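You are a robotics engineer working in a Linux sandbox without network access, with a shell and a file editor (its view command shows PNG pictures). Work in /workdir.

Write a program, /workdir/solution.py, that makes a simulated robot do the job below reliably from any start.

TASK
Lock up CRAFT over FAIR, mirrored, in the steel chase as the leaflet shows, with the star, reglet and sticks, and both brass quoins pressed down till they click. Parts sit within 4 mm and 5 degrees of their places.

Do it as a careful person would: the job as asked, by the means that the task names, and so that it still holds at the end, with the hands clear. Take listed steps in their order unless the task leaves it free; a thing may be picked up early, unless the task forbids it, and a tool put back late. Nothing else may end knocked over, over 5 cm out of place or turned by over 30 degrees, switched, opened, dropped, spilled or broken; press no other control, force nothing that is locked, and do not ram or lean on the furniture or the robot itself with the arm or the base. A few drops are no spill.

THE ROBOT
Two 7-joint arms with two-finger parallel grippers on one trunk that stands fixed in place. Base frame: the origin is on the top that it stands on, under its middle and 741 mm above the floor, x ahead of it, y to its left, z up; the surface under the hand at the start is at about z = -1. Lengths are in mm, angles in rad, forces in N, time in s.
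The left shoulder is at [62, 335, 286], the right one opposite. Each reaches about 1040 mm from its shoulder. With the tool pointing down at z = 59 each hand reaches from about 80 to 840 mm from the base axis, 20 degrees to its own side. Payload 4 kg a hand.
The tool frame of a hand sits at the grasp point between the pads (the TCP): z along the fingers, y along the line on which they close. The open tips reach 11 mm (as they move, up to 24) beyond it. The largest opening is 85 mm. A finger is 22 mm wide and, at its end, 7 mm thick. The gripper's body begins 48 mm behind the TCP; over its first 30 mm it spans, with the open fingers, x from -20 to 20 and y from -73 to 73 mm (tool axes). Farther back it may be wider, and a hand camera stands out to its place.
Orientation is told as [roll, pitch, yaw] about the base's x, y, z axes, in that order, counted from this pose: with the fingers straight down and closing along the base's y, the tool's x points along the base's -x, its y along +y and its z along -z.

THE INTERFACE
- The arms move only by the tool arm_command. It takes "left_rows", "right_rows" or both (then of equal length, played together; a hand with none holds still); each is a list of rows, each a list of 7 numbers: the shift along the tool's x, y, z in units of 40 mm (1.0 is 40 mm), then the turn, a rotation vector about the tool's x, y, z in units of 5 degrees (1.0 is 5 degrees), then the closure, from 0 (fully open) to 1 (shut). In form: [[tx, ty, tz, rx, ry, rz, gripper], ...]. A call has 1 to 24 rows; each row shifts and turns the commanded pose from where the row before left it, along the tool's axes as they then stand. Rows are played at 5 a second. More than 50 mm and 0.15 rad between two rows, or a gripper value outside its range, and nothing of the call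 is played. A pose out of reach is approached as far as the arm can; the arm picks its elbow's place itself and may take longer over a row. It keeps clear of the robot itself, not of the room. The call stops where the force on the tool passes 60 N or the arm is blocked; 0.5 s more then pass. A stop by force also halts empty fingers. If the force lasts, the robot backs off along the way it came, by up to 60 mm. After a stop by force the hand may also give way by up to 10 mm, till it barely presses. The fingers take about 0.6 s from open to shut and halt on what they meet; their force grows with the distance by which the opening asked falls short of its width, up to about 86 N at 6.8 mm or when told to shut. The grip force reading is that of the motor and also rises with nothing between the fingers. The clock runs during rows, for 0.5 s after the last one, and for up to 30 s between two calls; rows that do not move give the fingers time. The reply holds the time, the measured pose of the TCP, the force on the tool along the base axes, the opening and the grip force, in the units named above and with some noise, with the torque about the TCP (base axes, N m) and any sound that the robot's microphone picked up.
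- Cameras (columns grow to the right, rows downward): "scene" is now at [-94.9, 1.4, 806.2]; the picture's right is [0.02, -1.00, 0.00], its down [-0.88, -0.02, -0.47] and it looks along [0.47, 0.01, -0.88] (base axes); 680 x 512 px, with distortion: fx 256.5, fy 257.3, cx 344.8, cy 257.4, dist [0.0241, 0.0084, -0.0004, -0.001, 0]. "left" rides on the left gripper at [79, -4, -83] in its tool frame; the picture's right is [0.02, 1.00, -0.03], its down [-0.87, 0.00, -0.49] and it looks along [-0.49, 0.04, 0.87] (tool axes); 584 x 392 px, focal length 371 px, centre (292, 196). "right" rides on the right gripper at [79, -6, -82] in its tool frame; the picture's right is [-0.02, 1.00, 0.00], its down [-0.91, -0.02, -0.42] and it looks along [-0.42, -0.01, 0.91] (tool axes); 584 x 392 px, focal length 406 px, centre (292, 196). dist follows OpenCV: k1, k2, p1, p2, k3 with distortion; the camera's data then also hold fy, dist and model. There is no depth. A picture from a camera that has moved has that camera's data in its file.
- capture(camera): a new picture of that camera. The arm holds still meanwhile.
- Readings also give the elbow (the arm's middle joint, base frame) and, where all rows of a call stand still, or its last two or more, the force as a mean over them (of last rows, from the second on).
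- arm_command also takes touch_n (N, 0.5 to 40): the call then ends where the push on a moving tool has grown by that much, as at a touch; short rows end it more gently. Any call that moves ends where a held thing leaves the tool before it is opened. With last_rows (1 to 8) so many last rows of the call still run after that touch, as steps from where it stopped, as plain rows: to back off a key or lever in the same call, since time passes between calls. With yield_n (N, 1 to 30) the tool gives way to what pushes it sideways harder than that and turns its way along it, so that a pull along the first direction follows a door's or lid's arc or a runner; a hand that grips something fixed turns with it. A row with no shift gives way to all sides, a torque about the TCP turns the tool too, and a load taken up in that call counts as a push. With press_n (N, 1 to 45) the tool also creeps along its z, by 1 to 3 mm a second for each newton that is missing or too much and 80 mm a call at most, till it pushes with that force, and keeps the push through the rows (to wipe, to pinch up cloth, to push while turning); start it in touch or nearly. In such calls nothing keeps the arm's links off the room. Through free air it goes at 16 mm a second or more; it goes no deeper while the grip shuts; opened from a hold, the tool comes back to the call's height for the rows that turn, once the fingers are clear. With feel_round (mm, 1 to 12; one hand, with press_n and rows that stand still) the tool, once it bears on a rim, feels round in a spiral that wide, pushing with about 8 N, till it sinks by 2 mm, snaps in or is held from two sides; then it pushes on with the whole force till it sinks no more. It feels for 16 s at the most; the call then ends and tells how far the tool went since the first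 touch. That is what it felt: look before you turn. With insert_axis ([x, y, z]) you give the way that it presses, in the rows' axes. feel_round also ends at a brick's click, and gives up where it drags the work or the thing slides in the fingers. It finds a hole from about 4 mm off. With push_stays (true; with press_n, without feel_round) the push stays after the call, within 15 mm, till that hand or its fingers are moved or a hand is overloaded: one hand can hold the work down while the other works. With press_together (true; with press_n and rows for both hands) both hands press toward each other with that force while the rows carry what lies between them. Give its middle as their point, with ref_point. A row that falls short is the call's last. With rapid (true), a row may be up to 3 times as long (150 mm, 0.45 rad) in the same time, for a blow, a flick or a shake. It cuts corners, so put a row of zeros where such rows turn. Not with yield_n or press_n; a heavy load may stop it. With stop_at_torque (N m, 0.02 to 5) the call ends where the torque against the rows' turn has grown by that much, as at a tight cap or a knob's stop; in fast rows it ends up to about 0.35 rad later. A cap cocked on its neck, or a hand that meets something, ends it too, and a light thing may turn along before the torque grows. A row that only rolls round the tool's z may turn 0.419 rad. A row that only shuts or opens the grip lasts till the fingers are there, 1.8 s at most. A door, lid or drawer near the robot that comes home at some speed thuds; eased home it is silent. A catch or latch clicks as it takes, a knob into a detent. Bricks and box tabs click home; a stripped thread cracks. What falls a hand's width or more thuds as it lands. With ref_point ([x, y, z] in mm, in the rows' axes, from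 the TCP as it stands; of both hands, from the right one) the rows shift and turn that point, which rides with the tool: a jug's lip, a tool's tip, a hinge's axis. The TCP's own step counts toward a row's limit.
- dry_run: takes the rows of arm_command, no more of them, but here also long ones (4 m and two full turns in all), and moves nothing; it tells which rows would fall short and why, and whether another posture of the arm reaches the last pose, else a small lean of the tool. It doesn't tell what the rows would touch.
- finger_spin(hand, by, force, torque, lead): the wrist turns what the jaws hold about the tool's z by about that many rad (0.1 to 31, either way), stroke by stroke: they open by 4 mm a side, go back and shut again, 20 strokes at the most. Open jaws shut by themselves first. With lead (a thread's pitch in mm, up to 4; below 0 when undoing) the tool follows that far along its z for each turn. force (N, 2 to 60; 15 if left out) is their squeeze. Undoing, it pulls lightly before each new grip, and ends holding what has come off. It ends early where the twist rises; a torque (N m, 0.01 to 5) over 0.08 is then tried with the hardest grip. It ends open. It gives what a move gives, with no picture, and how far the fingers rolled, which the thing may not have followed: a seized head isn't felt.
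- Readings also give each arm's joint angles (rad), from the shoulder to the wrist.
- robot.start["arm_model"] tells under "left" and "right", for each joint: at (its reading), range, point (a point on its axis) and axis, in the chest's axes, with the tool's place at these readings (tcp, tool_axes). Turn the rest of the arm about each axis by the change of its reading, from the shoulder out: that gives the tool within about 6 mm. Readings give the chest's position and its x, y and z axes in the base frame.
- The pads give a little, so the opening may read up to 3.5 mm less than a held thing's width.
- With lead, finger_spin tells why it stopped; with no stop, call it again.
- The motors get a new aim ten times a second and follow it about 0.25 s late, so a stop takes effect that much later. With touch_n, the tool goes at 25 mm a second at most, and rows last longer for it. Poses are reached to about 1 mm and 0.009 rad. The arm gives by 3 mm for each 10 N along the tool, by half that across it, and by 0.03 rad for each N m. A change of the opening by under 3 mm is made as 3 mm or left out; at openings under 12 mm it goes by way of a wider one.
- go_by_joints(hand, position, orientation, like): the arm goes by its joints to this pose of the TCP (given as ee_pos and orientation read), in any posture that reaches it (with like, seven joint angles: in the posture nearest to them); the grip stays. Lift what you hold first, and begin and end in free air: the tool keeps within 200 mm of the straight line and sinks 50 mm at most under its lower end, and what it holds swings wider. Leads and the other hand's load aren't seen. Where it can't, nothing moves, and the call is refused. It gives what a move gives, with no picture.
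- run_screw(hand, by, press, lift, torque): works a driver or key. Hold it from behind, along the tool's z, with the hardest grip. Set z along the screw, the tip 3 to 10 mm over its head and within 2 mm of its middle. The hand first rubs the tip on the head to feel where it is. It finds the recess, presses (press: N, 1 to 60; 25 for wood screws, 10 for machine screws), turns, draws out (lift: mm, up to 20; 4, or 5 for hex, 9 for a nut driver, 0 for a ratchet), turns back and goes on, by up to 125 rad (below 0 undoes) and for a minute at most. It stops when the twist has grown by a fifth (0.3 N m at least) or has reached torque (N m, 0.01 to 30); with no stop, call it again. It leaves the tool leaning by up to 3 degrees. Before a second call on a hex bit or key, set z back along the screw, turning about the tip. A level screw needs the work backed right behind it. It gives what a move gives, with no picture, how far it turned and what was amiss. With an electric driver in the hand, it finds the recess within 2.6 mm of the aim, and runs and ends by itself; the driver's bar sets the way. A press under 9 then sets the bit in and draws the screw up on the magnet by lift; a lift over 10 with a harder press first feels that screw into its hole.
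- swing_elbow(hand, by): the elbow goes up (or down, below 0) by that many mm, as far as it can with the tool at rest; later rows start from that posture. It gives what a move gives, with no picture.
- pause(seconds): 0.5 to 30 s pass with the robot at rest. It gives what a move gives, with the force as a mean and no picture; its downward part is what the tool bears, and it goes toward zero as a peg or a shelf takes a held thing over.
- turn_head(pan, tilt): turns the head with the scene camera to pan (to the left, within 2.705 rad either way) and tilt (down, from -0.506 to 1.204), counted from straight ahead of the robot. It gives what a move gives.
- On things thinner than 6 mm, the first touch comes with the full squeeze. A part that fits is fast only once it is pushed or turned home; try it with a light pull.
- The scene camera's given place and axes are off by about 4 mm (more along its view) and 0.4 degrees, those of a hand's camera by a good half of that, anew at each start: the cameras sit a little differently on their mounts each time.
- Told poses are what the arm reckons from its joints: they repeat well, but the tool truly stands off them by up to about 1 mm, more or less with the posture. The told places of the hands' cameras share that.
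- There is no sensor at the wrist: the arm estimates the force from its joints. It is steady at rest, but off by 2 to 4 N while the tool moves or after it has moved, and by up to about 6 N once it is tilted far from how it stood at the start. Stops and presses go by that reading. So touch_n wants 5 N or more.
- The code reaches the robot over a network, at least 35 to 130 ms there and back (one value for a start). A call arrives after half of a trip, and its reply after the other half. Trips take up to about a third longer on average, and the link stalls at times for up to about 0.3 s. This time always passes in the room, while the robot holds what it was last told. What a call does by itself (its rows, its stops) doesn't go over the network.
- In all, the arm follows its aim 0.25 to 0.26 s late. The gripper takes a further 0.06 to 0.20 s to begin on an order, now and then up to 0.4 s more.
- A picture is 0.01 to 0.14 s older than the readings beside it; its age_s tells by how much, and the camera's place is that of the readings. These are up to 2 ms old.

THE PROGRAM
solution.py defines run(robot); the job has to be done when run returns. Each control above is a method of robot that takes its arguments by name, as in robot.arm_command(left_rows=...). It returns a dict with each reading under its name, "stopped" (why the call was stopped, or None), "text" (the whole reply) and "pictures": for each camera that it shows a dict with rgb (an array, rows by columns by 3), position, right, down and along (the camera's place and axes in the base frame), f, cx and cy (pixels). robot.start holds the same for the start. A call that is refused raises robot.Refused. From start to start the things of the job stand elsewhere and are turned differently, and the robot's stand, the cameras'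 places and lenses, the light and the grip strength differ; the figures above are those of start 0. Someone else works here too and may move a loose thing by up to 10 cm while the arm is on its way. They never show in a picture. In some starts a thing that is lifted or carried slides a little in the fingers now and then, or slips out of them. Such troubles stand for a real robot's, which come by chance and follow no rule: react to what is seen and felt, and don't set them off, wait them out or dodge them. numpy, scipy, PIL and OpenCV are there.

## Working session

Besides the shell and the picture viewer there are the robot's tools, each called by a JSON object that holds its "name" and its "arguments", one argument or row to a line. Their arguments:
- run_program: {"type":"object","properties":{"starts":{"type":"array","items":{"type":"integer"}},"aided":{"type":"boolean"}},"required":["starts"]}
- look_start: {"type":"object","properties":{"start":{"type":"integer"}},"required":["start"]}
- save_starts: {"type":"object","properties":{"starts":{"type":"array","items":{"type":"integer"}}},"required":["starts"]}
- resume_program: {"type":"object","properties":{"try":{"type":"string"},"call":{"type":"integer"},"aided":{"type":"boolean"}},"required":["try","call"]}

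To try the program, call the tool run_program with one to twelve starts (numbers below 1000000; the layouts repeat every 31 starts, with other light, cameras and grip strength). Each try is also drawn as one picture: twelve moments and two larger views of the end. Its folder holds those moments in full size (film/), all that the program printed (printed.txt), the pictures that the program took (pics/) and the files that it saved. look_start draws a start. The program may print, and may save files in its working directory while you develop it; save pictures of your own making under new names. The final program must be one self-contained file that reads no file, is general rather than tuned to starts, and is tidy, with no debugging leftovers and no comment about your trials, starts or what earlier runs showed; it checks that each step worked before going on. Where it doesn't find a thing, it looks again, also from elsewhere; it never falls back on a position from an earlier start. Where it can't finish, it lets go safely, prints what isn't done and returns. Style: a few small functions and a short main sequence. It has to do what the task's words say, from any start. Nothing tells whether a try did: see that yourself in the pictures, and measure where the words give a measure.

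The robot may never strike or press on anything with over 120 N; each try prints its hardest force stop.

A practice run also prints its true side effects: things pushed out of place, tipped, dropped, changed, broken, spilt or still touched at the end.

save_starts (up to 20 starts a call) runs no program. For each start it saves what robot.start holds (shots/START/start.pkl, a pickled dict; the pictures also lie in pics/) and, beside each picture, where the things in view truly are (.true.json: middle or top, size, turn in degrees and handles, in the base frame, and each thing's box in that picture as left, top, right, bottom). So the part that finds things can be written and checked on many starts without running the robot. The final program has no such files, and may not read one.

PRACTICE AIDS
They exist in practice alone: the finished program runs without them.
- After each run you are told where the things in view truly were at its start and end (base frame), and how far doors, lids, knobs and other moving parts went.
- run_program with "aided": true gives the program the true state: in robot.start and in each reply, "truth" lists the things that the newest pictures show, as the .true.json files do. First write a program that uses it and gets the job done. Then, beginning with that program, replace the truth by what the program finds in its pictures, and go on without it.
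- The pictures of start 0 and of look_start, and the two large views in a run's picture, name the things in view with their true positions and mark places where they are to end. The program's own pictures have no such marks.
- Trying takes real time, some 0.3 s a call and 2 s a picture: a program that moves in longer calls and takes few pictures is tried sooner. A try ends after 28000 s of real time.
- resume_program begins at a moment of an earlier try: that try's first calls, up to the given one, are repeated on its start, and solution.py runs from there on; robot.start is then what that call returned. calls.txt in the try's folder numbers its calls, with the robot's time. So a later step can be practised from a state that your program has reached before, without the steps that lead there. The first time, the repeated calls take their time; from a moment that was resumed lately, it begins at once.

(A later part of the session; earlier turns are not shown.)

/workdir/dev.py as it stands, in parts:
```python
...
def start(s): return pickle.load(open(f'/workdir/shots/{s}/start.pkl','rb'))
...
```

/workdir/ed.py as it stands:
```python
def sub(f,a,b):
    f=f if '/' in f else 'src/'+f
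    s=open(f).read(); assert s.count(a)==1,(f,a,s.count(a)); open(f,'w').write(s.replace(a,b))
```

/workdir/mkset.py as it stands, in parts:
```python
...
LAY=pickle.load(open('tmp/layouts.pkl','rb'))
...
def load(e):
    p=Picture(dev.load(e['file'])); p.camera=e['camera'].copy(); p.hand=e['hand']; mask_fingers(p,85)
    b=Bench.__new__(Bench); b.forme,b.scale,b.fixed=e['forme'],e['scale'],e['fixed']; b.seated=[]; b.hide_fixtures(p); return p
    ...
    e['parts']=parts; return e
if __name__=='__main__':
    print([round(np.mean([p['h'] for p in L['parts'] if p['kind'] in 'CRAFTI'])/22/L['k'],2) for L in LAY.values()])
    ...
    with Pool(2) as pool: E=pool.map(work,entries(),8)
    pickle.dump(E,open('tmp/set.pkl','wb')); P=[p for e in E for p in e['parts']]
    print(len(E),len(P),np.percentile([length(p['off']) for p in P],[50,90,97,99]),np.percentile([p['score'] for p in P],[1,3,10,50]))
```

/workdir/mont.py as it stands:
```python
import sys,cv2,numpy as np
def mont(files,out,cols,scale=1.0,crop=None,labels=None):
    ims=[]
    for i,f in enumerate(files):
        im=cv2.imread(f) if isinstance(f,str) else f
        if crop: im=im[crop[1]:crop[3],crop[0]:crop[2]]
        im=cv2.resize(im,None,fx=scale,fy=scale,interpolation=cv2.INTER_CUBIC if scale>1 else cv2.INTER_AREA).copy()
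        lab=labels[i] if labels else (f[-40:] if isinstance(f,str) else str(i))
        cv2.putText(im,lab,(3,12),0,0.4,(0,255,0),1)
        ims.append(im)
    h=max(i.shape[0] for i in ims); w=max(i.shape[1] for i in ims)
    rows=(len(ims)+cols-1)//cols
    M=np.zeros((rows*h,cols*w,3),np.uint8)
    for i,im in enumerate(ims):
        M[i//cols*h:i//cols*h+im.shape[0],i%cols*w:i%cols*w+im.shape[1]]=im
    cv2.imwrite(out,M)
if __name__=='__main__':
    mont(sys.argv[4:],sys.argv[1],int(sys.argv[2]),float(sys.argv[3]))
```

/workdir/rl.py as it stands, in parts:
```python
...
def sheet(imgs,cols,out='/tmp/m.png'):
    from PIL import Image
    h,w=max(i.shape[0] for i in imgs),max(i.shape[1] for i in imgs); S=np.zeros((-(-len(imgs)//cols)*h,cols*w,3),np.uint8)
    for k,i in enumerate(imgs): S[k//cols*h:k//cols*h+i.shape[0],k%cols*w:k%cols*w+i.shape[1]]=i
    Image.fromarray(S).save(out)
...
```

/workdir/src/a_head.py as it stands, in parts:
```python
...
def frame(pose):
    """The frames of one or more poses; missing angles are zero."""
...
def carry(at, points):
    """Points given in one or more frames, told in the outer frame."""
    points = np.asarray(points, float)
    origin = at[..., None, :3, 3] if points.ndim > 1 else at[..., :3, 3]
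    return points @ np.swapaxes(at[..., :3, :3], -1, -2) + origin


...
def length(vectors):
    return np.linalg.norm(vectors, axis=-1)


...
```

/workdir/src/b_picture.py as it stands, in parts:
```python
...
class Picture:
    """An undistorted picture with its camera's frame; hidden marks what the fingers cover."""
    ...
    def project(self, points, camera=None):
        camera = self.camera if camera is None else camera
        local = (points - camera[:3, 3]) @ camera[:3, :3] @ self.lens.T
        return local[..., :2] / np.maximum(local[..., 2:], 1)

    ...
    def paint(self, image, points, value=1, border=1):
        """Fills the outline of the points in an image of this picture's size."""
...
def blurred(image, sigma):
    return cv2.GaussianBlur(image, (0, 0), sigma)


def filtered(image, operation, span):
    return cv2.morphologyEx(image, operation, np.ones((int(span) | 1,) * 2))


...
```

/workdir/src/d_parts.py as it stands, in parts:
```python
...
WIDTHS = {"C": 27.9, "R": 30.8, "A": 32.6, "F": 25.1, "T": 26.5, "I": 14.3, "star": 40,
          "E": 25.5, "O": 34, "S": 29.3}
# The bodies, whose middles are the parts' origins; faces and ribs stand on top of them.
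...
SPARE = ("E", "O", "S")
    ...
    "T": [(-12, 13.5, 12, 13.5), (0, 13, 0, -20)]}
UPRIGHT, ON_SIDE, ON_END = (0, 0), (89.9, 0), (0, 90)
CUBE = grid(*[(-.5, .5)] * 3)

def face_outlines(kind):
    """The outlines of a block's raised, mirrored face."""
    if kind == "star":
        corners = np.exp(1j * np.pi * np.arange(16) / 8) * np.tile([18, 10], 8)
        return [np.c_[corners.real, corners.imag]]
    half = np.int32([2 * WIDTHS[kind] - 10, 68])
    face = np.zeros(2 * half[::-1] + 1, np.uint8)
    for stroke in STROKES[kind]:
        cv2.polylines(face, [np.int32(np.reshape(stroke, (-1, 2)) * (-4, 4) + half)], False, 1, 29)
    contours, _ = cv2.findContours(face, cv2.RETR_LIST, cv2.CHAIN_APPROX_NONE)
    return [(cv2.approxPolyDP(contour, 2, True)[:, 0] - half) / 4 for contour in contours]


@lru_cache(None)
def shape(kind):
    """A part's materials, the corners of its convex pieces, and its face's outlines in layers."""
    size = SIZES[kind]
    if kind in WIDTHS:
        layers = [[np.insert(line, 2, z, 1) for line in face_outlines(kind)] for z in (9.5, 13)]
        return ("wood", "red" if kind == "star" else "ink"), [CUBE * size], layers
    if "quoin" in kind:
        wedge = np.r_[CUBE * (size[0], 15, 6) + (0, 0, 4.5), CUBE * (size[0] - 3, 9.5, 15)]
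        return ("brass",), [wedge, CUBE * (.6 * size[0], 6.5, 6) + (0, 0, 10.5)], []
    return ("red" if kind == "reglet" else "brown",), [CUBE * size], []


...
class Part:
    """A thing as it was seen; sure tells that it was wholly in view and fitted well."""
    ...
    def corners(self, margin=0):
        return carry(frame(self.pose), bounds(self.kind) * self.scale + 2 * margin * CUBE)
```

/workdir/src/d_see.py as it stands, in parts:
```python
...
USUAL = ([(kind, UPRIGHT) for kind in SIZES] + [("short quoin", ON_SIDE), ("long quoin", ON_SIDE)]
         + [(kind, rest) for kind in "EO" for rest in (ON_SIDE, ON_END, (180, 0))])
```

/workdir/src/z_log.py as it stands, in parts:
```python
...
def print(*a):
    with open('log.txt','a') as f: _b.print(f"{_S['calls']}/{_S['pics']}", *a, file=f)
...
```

View /tmp/m.png

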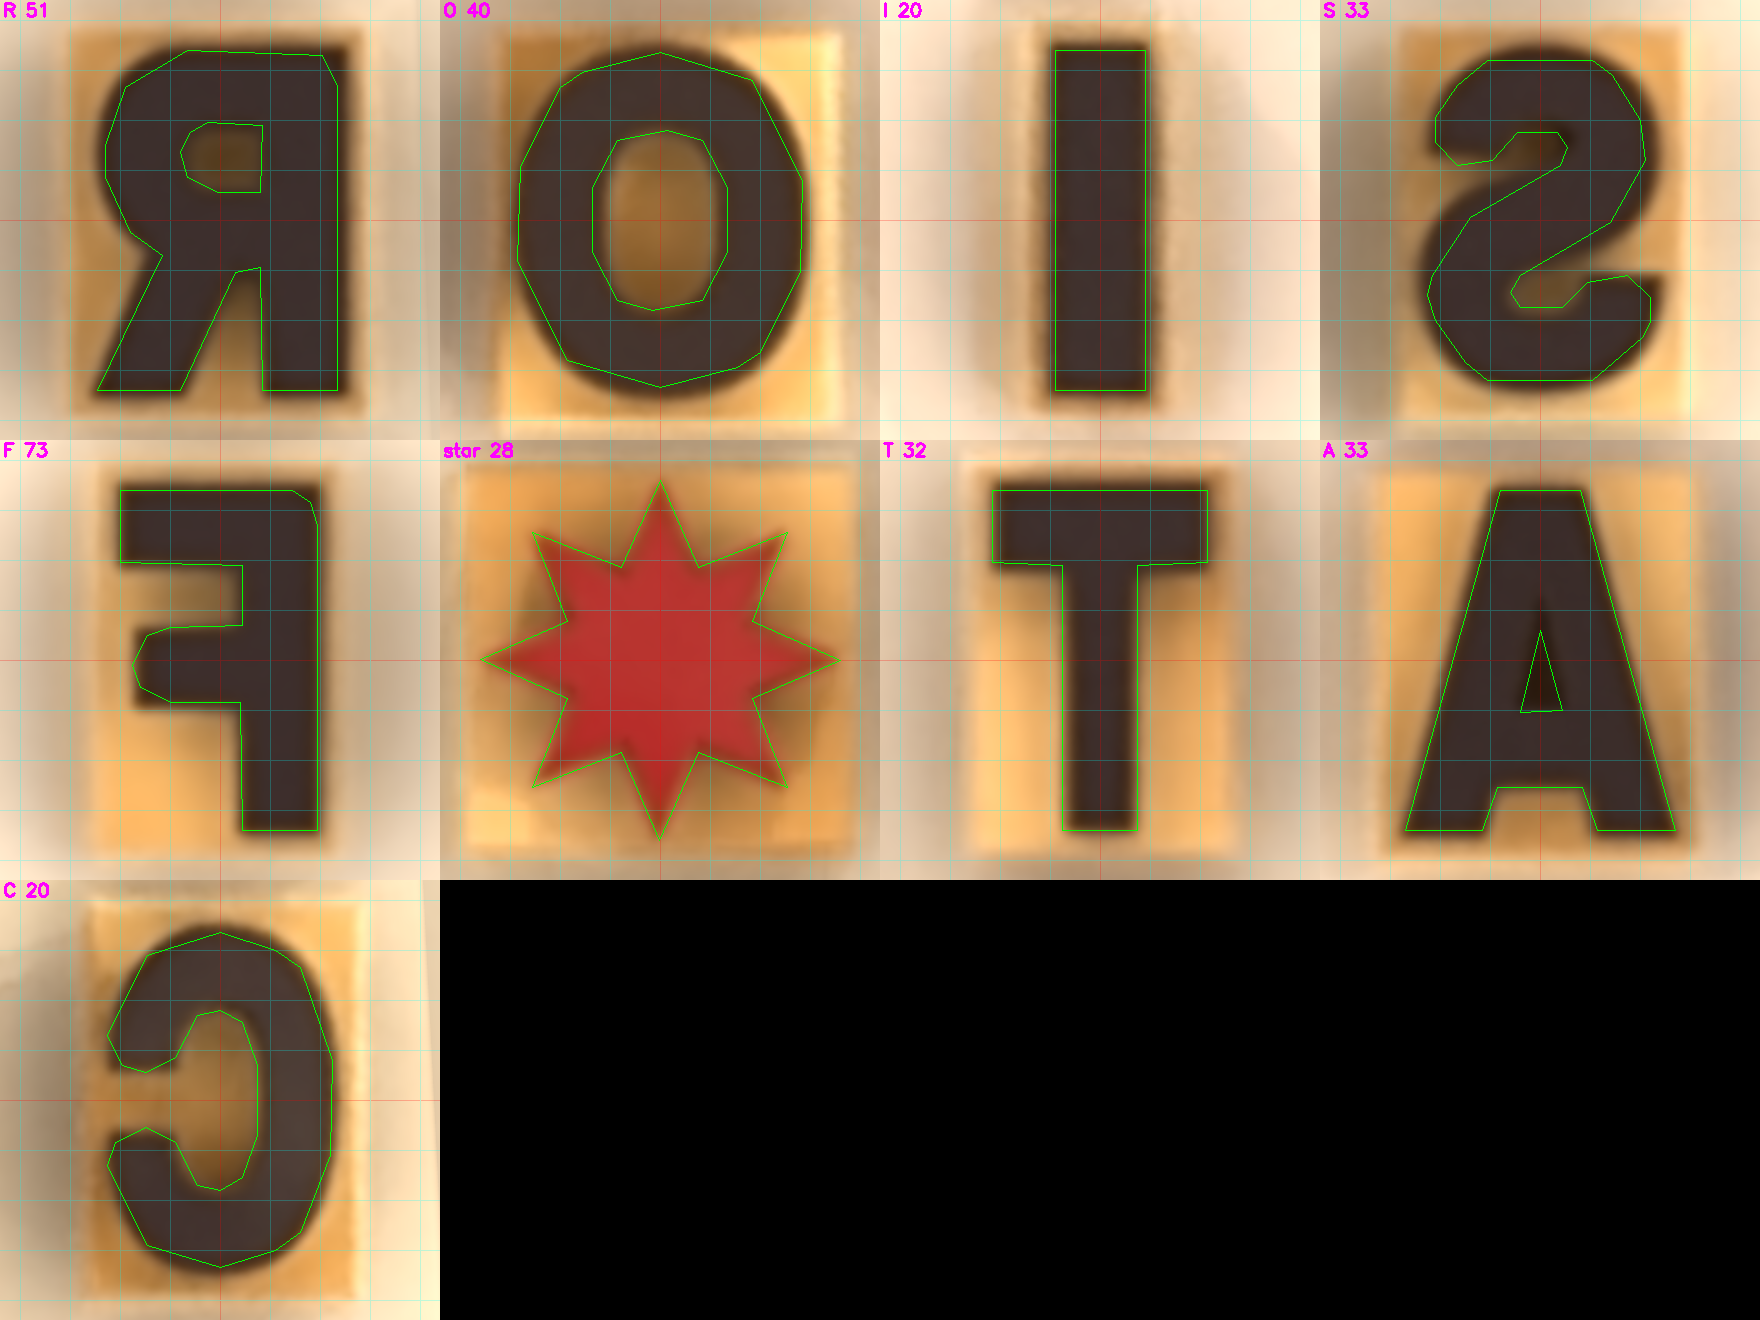

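```bash
cd /workdir; cat > t12.py <<'E'
from rl import *
M=pickle.load(open('tmp/mean.pkl','rb'))
for k,m in M.items():
    if k=='star': continue
    r=m[...,0]; lo=np.percentile(r,15); hi=cv2.dilate(r,np.ones((25,25))); mask=np.uint8((r<lo+np.maximum(.4*(hi-lo),.09)))
    C,_=cv2.findContours(mask,cv2.RETR_LIST,cv2.CHAIN_APPROX_NONE)
    print(k,[tuple(np.round(((cv2.approxPolyDP(c,3.5,True)[:,0]+.5)/10-22)*(2,-2)).astype(int).ravel().tolist()) for c in C if len(c)>60])
E
python3 t12.py; grep -ho "('E', \[[^]]*\], [0-9]*, True, [^)]*)" runs/01*/log.txt | grep " 0, 0\]" | sort | uniq | head
```

```text
R [(-6, 16, -3, 18, 7, 18, 8, 16, 8, 7, 2, 6, -5, 6, -7, 11), (-15, 32, -21, 26, -24, 16, -23, 4, -20, 0, -15, -6, -14, -8, -24, -34, -14, -35, -8, -34, 2, -14, 4, -12, 7, -12, 8, -16, 10, -34, 24, -34, 25, -33, 24, 34, -8, 34)]
O [(-1, 18, 5, 18, 8, 14, 11, 11, 12, 5, 12, -6, 11, -11, 8, -16, 1, -20, -5, -18, -9, -15, -10, -12, -12, -5, -12, 5, -10, 12, -6, 16), (-2, 34, -13, 32, -22, 25, -27, 14, -29, -2, -27, -15, -21, -26, -12, -33, -6, -34, 2, -35, 10, -34, 15, -32, 18, -30, 24, -23, 28, -9, 29, 4, 27, 16, 21, 26, 11, 32)]
I [(-8, 35, -10, 34, -10, -33, -8, -35, 8, -35, 10, -33, 10, -18, 9, 34, 7, 35)]
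S [(-2, 34, -9, 33, -14, 30, -20, 22, -22, 18, -21, 14, -9, 13, -4, 18, -1, 17, 0, 13, -1, 10, -13, 6, -19, 2, -23, -6, -24, -14, -22, -22, -16, -29, -9, -33, 2, -34, 11, -32, 18, -28, 22, -21, 23, -12, 10, -11, 8, -17, 6, -19, 2, -20, -5, -18, -7, -17, -7, -14, -3, -10, 10, -6, 18, -1, 22, 7, 23, 18, 20, 25, 15, 30, 6, 34)]
F [(-19, 34, -20, 31, -19, 20, 2, 18, 4, 17, 4, 8, 2, 6, -15, 6, -16, 5, -16, -8, -14, -9, 3, -10, 4, -15, 5, -34, 7, -34, 19, -34, 20, -28, 19, 34, 18, 34)]
T [(-20, 35, -21, 32, -21, 19, -19, 18, -10, 18, -8, 17, -7, 15, -6, -33, -3, -34, 5, -34, 6, -32, 8, 15, 10, 17, 19, 18, 21, 19, 21, 34, 20, 35)]
A [(-8, 34, -10, 32, -26, -34, -24, -35, -13, -35, -12, -34, -10, -27, -8, -26, 7, -25, 9, -26, 12, -34, 26, -34, 26, -33, 9, 32, 7, 34)]
C [(-4, 35, -12, 31, -18, 26, -21, 18, -22, 8, -21, 6, -10, 6, -8, 13, -4, 18, 0, 18, 4, 17, 6, 14, 8, 8, 8, -10, 3, -17, 0, -19, -4, -18, -6, -16, -9, -8, -11, -7, -20, -7, -22, -8, -22, -12, -20, -21, -16, -29, -9, -33, 0, -35, 11, -32, 18, -24, 22, -11, 23, 6, 20, 21, 15, 28, 7, 33)]
```

```bash
cd /workdir; grep -rl "letter e" --include=*.json --include=*.txt . 2>/dev/null | head -3; cat > t13.py <<'E'
from mkset import *
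imgs=[]
for s in (1,2,9,14,15,20,28,30):
    L=LAY[s]; sc=Picture(dev.start(s)['pictures']['scene']); i=cv2.resize(np.uint8(sc.rgb),None,fx=2,fy=2,interpolation=cv2.INTER_CUBIC)
    for t in L['parts']: cv2.circle(i,np.int32(sc.project(np.r_[t['xy'],8])*2).tolist(),16,(0,255,0))
    imgs.append(i[340:700,380:1020])
sheet(imgs,3)
E
python3 t13.py
```

```text
(no output)
```

View /tmp/m.png

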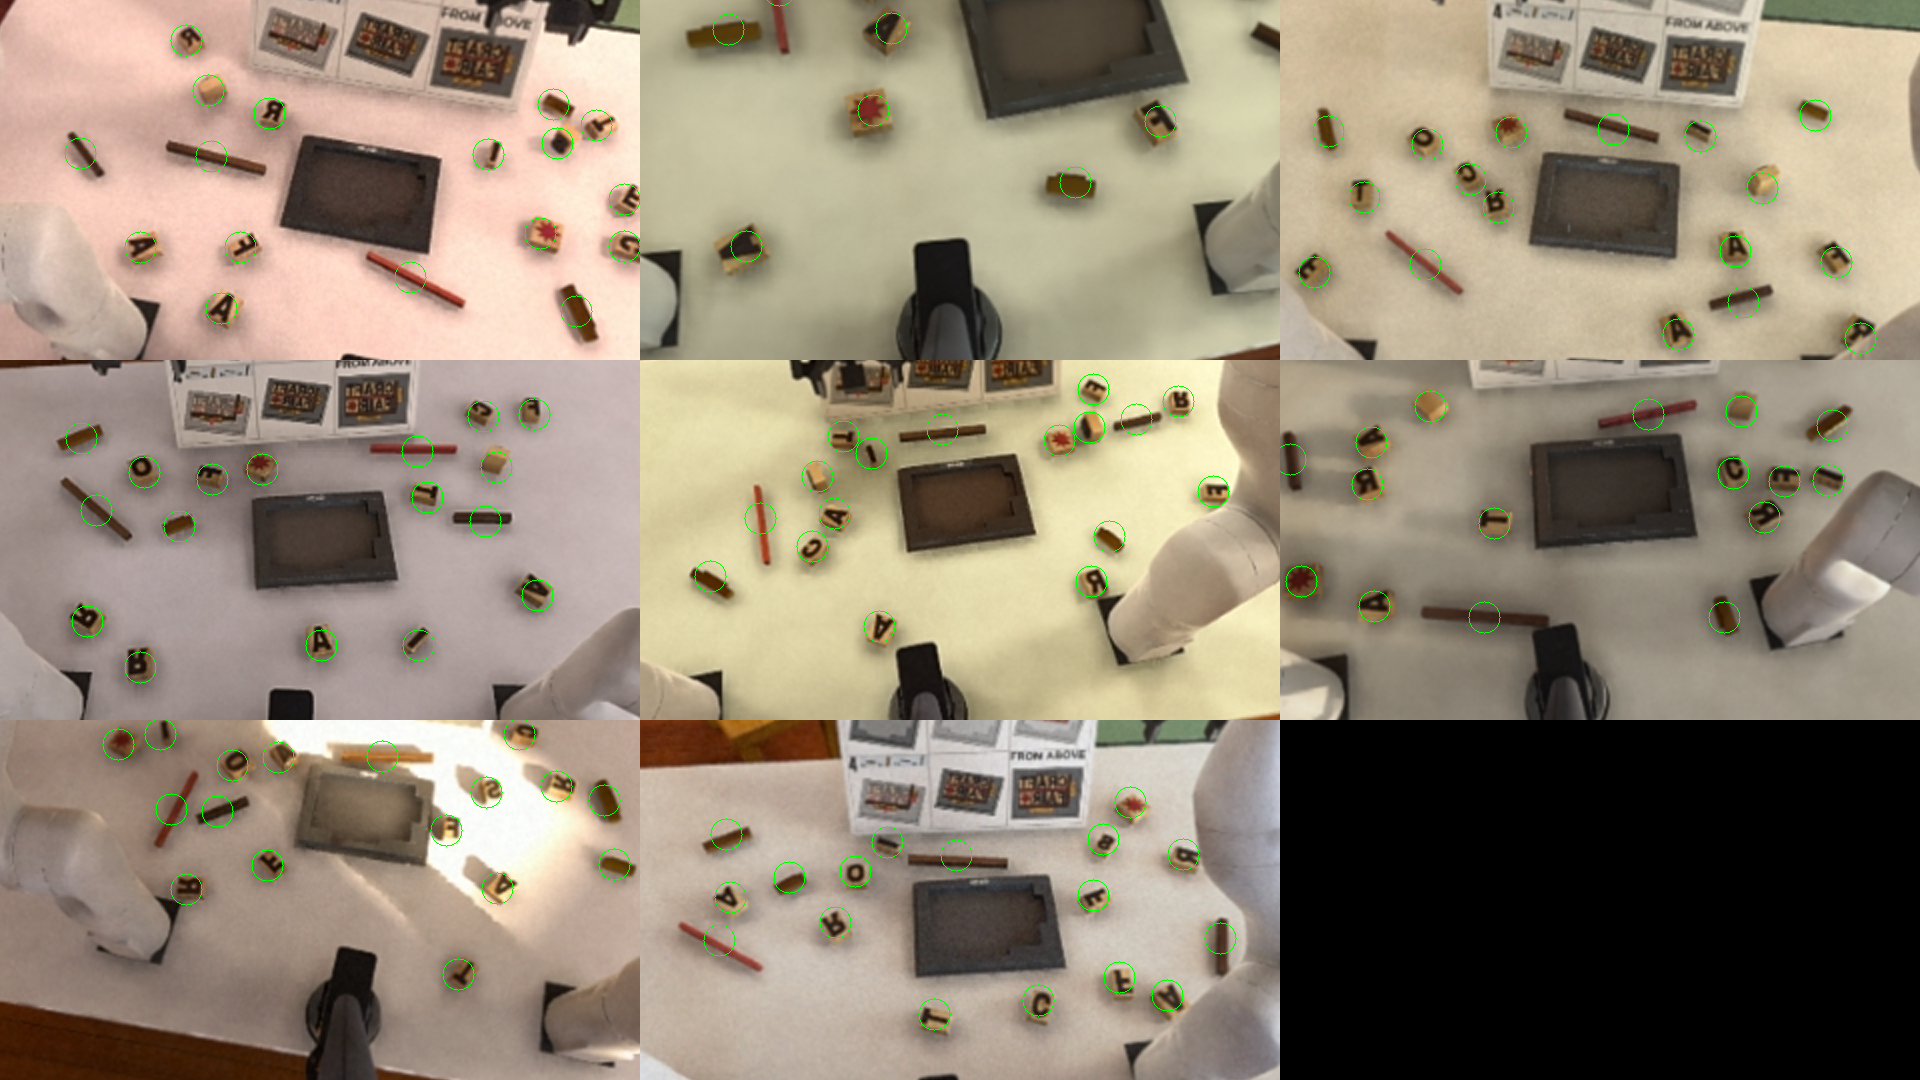

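```bash
cd /workdir; python3 - <<'E'
import re
s=open('src/d_parts.py').read()
a=s.index('SPARE ='); b=s.index('UPRIGHT, ON_SIDE')
s=s[:a]+'''SPARE = ("O", "S")
# The outlines of the raised, mirrored faces, as x, y, x, y and so on in half millimetres.
FACES = {
    "A": [(-9, 35, -27, -35, -12, -35, -9, -26, 9, -26, 12, -35, 27, -35, 9, 35)],
    "C": [(0, 35, -12, 32, -19, 23, -22, 6, -9, 6, -7, 15, 0, 19, 6, 14, 8, 0, 6, -14, 0, -19, -7, -15,
           -9, -7, -22, -7, -19, -23, -12, -32, 0, -35, 11, -32, 19, -22, 23, -7, 23, 7, 19, 22, 11, 32)],
    "F": [(-20, 35, -20, 19, 4, 19, 4, 6, -16, 6, -16, -9, 4, -9, 4, -35, 20, -35, 20, 35)],
    "I": [(-10, 35, -10, -35, 10, -35, 10, 35)],
    "O": [(0, 35, -13, 32, -22, 25, -28, 9, -28, -9, -22, -25, -13, -32, 0, -35, 13, -32, 22, -25,
           28, -9, 28, 9, 22, 25, 13, 32),
          (0, 19, 9, 14, 12, 0, 9, -14, 0, -19, -9, -14, -12, 0, -9, 14)],
    "R": [(-6, 35, -15, 32, -21, 26, -24, 14, -22, 2, -14, -7, -25, -35, -8, -35, 3, -12, 9, -12,
           9, -35, 25, -35, 25, 35), (-4, 18, 9, 18, 9, 6, -4, 6, -7, 12)],
    "S": [(0, 35, -13, 31, -20, 22, -22, 13, -9, 13, -3, 19, 4, 17, 3, 11, -13, 6, -21, -1, -24, -14,
           -17, -29, 0, -35, 17, -29, 24, -11, 10, -11, 5, -19, -6, -18, -5, -11, 10, -6, 19, 0,
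           23, 16, 15, 30)],
    "T": [(-21, 35, -21, 18, -7, 18, -7, -35, 7, -35, 7, 18, 21, 18, 21, 35)],
    "star": [(np.exp(1j * np.pi * np.arange(16) / 8) * np.tile([36, 19], 8)).view(float)]}
'''+s[b:]
a=s.index('def face_outlines'); b=s.index('@lru_cache(None)')
s=s[:a]+s[b:]
s=s.replace('''layers = [[np.insert(line, 2, z, 1) for line in face_outlines(kind)] for z in (9.5, 13)]''','''layers = [[np.insert(np.reshape(line, (-1, 2)) / 2, 2, z, 1) for line in FACES[kind]]
                  for z in (9.5, 13)]''').replace('"E": 25.5, ','')
open('src/d_parts.py','w').write(s)
from ed import sub
sub('d_see.py','for kind in "EO"','for kind in SPARE')
E
python3 mkset.py | tail -1; cat > pix.py <<'E'
from mkset import *
CL=['table','wood','ink','red','brown','brass']
def labels(p,e):
    lab=np.full(p.hidden.shape,255,np.uint8); P=lambda x:np.int32(p.project(x)*16)
    parts=[Part(q['kind'],q['pose'],q['k']) for q in e['parts']]
    for q in parts: p.paint(lab,q.corners(16),0)
    for t in e['truth']: p.paint(lab,np.r_[t['xy'],10]+CUBE*(60,60,20),255) if not any(length(q.pose[:2]-t['xy'])<10 for q in parts) else 0
    for q in parts:
        at=frame(q.pose)*[q.scale,q.scale,q.scale,1]; mats,pieces,face=shape(q.kind); m=np.zeros((2,*lab.shape),np.uint8)
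        for pc in pieces: cv2.fillConvexPoly(m[0],cv2.convexHull(P(carry(at,pc))),1,shift=4)
        for l in face: cv2.fillPoly(m[1],[P(carry(at,x)) for x in l],1,shift=4)
        if (p.camera[:3,3]-at[:3,3])@at[:3,2]<0: m[1]&=~m[0]
        m[0]&=~m[1]; k=np.ones((3,3)); lab[cv2.dilate(m[0]|m[1],k,iterations=2)>0]=255
        for mm,mat in zip(m,mats): lab[cv2.erode(mm,k)>0]=CL.index(mat)
    lab[p.hidden>0]=255; return lab
def feats(p):
    per=p.lens[0,0]/p.camera[2,3]
    r,g,b=np.moveaxis(np.log(blurred(p.rgb,.8)+8),-1,0); F=np.dstack([g,r-g,g-b])
    ok=(p.hidden==0)&(r-b<.6); ok=ok if ok.any() else ~ok; glob_=np.median(F[ok],0)
    red,warm=(t-filtered(blurred(t,1.5),cv2.MORPH_OPEN,70*per) for t in(r-g,r-b))
    dark=filtered(g,cv2.MORPH_BLACKHAT,60*per); dark2=filtered(r,cv2.MORPH_BLACKHAT,16*per)
    wide=filtered(blurred(warm,1),cv2.MORPH_CLOSE,16*per)
    return np.dstack([F,F-glob_,red,warm,dark,dark2,wide,blurred(warm,6*per),blurred(dark,6*per),blurred(red,6*per)])
def work(e):
    p=load(e); lab=labels(p,e); F=feats(p); rng=np.random.default_rng(0); out=[]
    for c in range(6):
        f=F[lab==c]
        if len(f): f=f[rng.permutation(len(f))[:int(len(f)**.5*(4 if c else 5))]]; out.append(np.c_[f,np.full(len(f),c),np.full(len(f),e['start'])])
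    return np.float32(np.vstack(out))
if __name__=='__main__':
    E=[e for e in pickle.load(open('tmp/set.pkl','rb')) if e['parts'] and min(q['score'] for q in e['parts'])>25]; cv2.setNumThreads(1)
    with Pool(2) as pool: X=np.vstack(pool.map(work,E,8))
    np.save('tmp/X.npy',X); print(X.shape,np.bincount(X[:,-2].astype(int)))
E
time python3 pix.py; cat > tr.py <<'E'
import numpy as np,sys
X=np.load('tmp/X.npy'); y=X[:,-2].astype(int); st=X[:,-1].astype(int)
w=1/np.bincount(st)[st]**.75; w*=1/np.bincount(y,w)[y]**.6; w/=w.sum()
def train(F,y,w,H,iters=5000,seed=0,wd=2e-5):
    rng=np.random.default_rng(seed); mu=F.mean(0); C=np.linalg.cholesky(np.linalg.inv(np.cov(F.T)+1e-3*np.eye(F.shape[1]))); Z=np.float32((F-mu)@C)
    P=[rng.normal(0,.4,(F.shape[1],H)),np.zeros(H),rng.normal(0,.3,(H,6)),np.zeros(6)]; m=[0*p for p in P]; v=[0*p for p in P]
    I=rng.choice(len(y),(iters,512),p=w/w.sum())
    for t,i in enumerate(I):
        h=np.tanh(Z[i]@P[0]+P[1]); o=h@P[2]+P[3]; p=np.exp(o-o.max(1,keepdims=True)); p/=p.sum(1,keepdims=True)
        pt=p[np.arange(512),y[i]].copy(); p[np.arange(512),y[i]]-=1; p*=(pt/(pt+.01))[:,None]/512; d=p@P[2].T*(1-h*h)
        for k,g in enumerate([Z[i].T@d+wd*P[0],d.sum(0),h.T@p+wd*P[2],p.sum(0)]):
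            m[k]=.9*m[k]+.1*g; v[k]=.995*v[k]+.005*g*g; P[k]-=.03*(1-t/iters)*m[k]/(np.sqrt(v[k]/(1-.995**(t+1)))+1e-8)
    A=C@P[0]; return A,P[1]-mu@A,P[2],P[3]
def prob(P,F):
    o=np.tanh(F@P[0]+P[1])@P[2]+P[3]; p=np.exp(o-o.max(1,keepdims=True)); return p/p.sum(1,keepdims=True)
if __name__=='__main__':
  te=st%3==0
  for cols,H in (([0,1,2],8),([0,1,2,3,4,5],8),([0,1,2,6,7,8],8),([0,1,2,6,7,8,9,10],8),([0,1,2,6,7,8,11,12,13],8),([0,1,2,6,7,8,9,10,11,12,13],8),(range(14),8),(range(14),24)):
    F=X[:,list(cols)]; P=train(F[~te],y[~te],w[~te],H); p=prob(P,F[te]); ok=p.argmax(1)==y[te]
    print(cols,H,'loss %.3f'%np.average(-np.log(p[np.arange(len(p)),y[te]]+.01),weights=w[te]),[round(float(np.average(ok[y[te]==c],weights=w[te][y[te]==c])),3) for c in range(6)])
E
time python3 tr.py
```

```text
773 1570 [1.89 4.34 5.81 6.92] [ 38.78  60.    84.56 150.19]
(547030, 16) [330907  71289  62882  21136  35842  24974]
[0, 1, 2] 8 loss 0.257 [0.982, 0.891, 0.871, 0.963, 0.757, 0.857]
[0, 1, 2, 3, 4, 5] 8 loss 0.195 [0.989, 0.936, 0.916, 0.972, 0.817, 0.853]
[0, 1, 2, 6, 7, 8] 8 loss 0.172 [0.986, 0.93, 0.935, 0.983, 0.841, 0.869]
[0, 1, 2, 6, 7, 8, 9, 10] 8 loss 0.143 [0.986, 0.925, 0.967, 0.981, 0.885, 0.879]
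[0, 1, 2, 6, 7, 8, 11, 12, 13] 8 loss 0.099 [0.989, 0.952, 0.947, 0.991, 0.901, 0.958]
[0, 1, 2, 6, 7, 8, 9, 10, 11, 12, 13] 8 loss 0.082 [0.988, 0.963, 0.962, 0.989, 0.926, 0.961]
range(0, 14) 8 loss 0.093 [0.99, 0.956, 0.97, 0.992, 0.928, 0.933]
range(0, 14) 24 loss 0.078 [0.989, 0.96, 0.972, 0.993, 0.929, 0.953]
real	0m15.587s
user	0m26.705s
sys	0m3.589s

real	0m11.464s
user	0m12.800s
sys	0m0.236s
```

```bash
cd /workdir; python3 - <<'E'
s=open('pix.py').read()
a=s.index('def feats'); b=s.index('def work')
s=s[:a]+'''def feats(p):
    per=p.lens[0,0]/p.camera[2,3]
    r,g,b=np.moveaxis(np.log(blurred(p.rgb,.8)+8),-1,0); F=np.dstack([-g,r-g,g-b])
    T=[F-filtered(blurred(F,1.2),cv2.MORPH_OPEN,s*per) for s in(65,16)]; B=filtered(blurred(F,1.2),cv2.MORPH_CLOSE,16*per)-F
    return np.dstack([F,*T,B,blurred(T[0],5*per),blurred(T[0],10*per),blurred(F,5*per)])
'''+s[b:]
open('pix.py','w').write(s)
s=open('tr.py').read()
a=s.index('  for cols,H in'); b=s.index('    F=X[:,list')
s=s[:a]+'''  for gs,H in (((0,1,4),8),((0,1,5),8),((0,1,6),8),((0,1,2,3),8),((0,1,2,4),8),((0,1,3,4),8),((0,1,3,5),8),((0,1,2,5),8),((0,1,4,5),8),((0,1,2,3,4),8),((0,1,2,3,4,5),12)):
    cols=[3*g+i for g in gs for i in range(3)]
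'''+s[b:].replace('print(cols','print(gs')
open('tr.py','w').write(s)
E
python3 pix.py; python3 tr.py
```

```text
(547030, 23) [330907  71289  62882  21136  35842  24974]
(0, 1, 4) 8 loss 0.109 [0.989, 0.953, 0.943, 0.988, 0.906, 0.948]
(0, 1, 5) 8 loss 0.104 [0.988, 0.96, 0.939, 0.993, 0.892, 0.958]
(0, 1, 6) 8 loss 0.102 [0.987, 0.966, 0.943, 0.988, 0.895, 0.957]
(0, 1, 2, 3) 8 loss 0.084 [0.989, 0.962, 0.971, 0.988, 0.944, 0.926]
(0, 1, 2, 4) 8 loss 0.068 [0.989, 0.975, 0.961, 0.992, 0.952, 0.959]
(0, 1, 3, 4) 8 loss 0.075 [0.989, 0.961, 0.965, 0.993, 0.935, 0.952]
(0, 1, 3, 5) 8 loss 0.078 [0.988, 0.966, 0.958, 0.993, 0.939, 0.945]
(0, 1, 2, 5) 8 loss 0.074 [0.988, 0.977, 0.956, 0.994, 0.946, 0.963]
(0, 1, 4, 5) 8 loss 0.088 [0.991, 0.962, 0.946, 0.996, 0.91, 0.951]
(0, 1, 2, 3, 4) 8 loss 0.071 [0.989, 0.976, 0.979, 0.986, 0.958, 0.937]
(0, 1, 2, 3, 4, 5) 12 loss 0.049 [0.991, 0.979, 0.982, 0.994, 0.964, 0.958]
```

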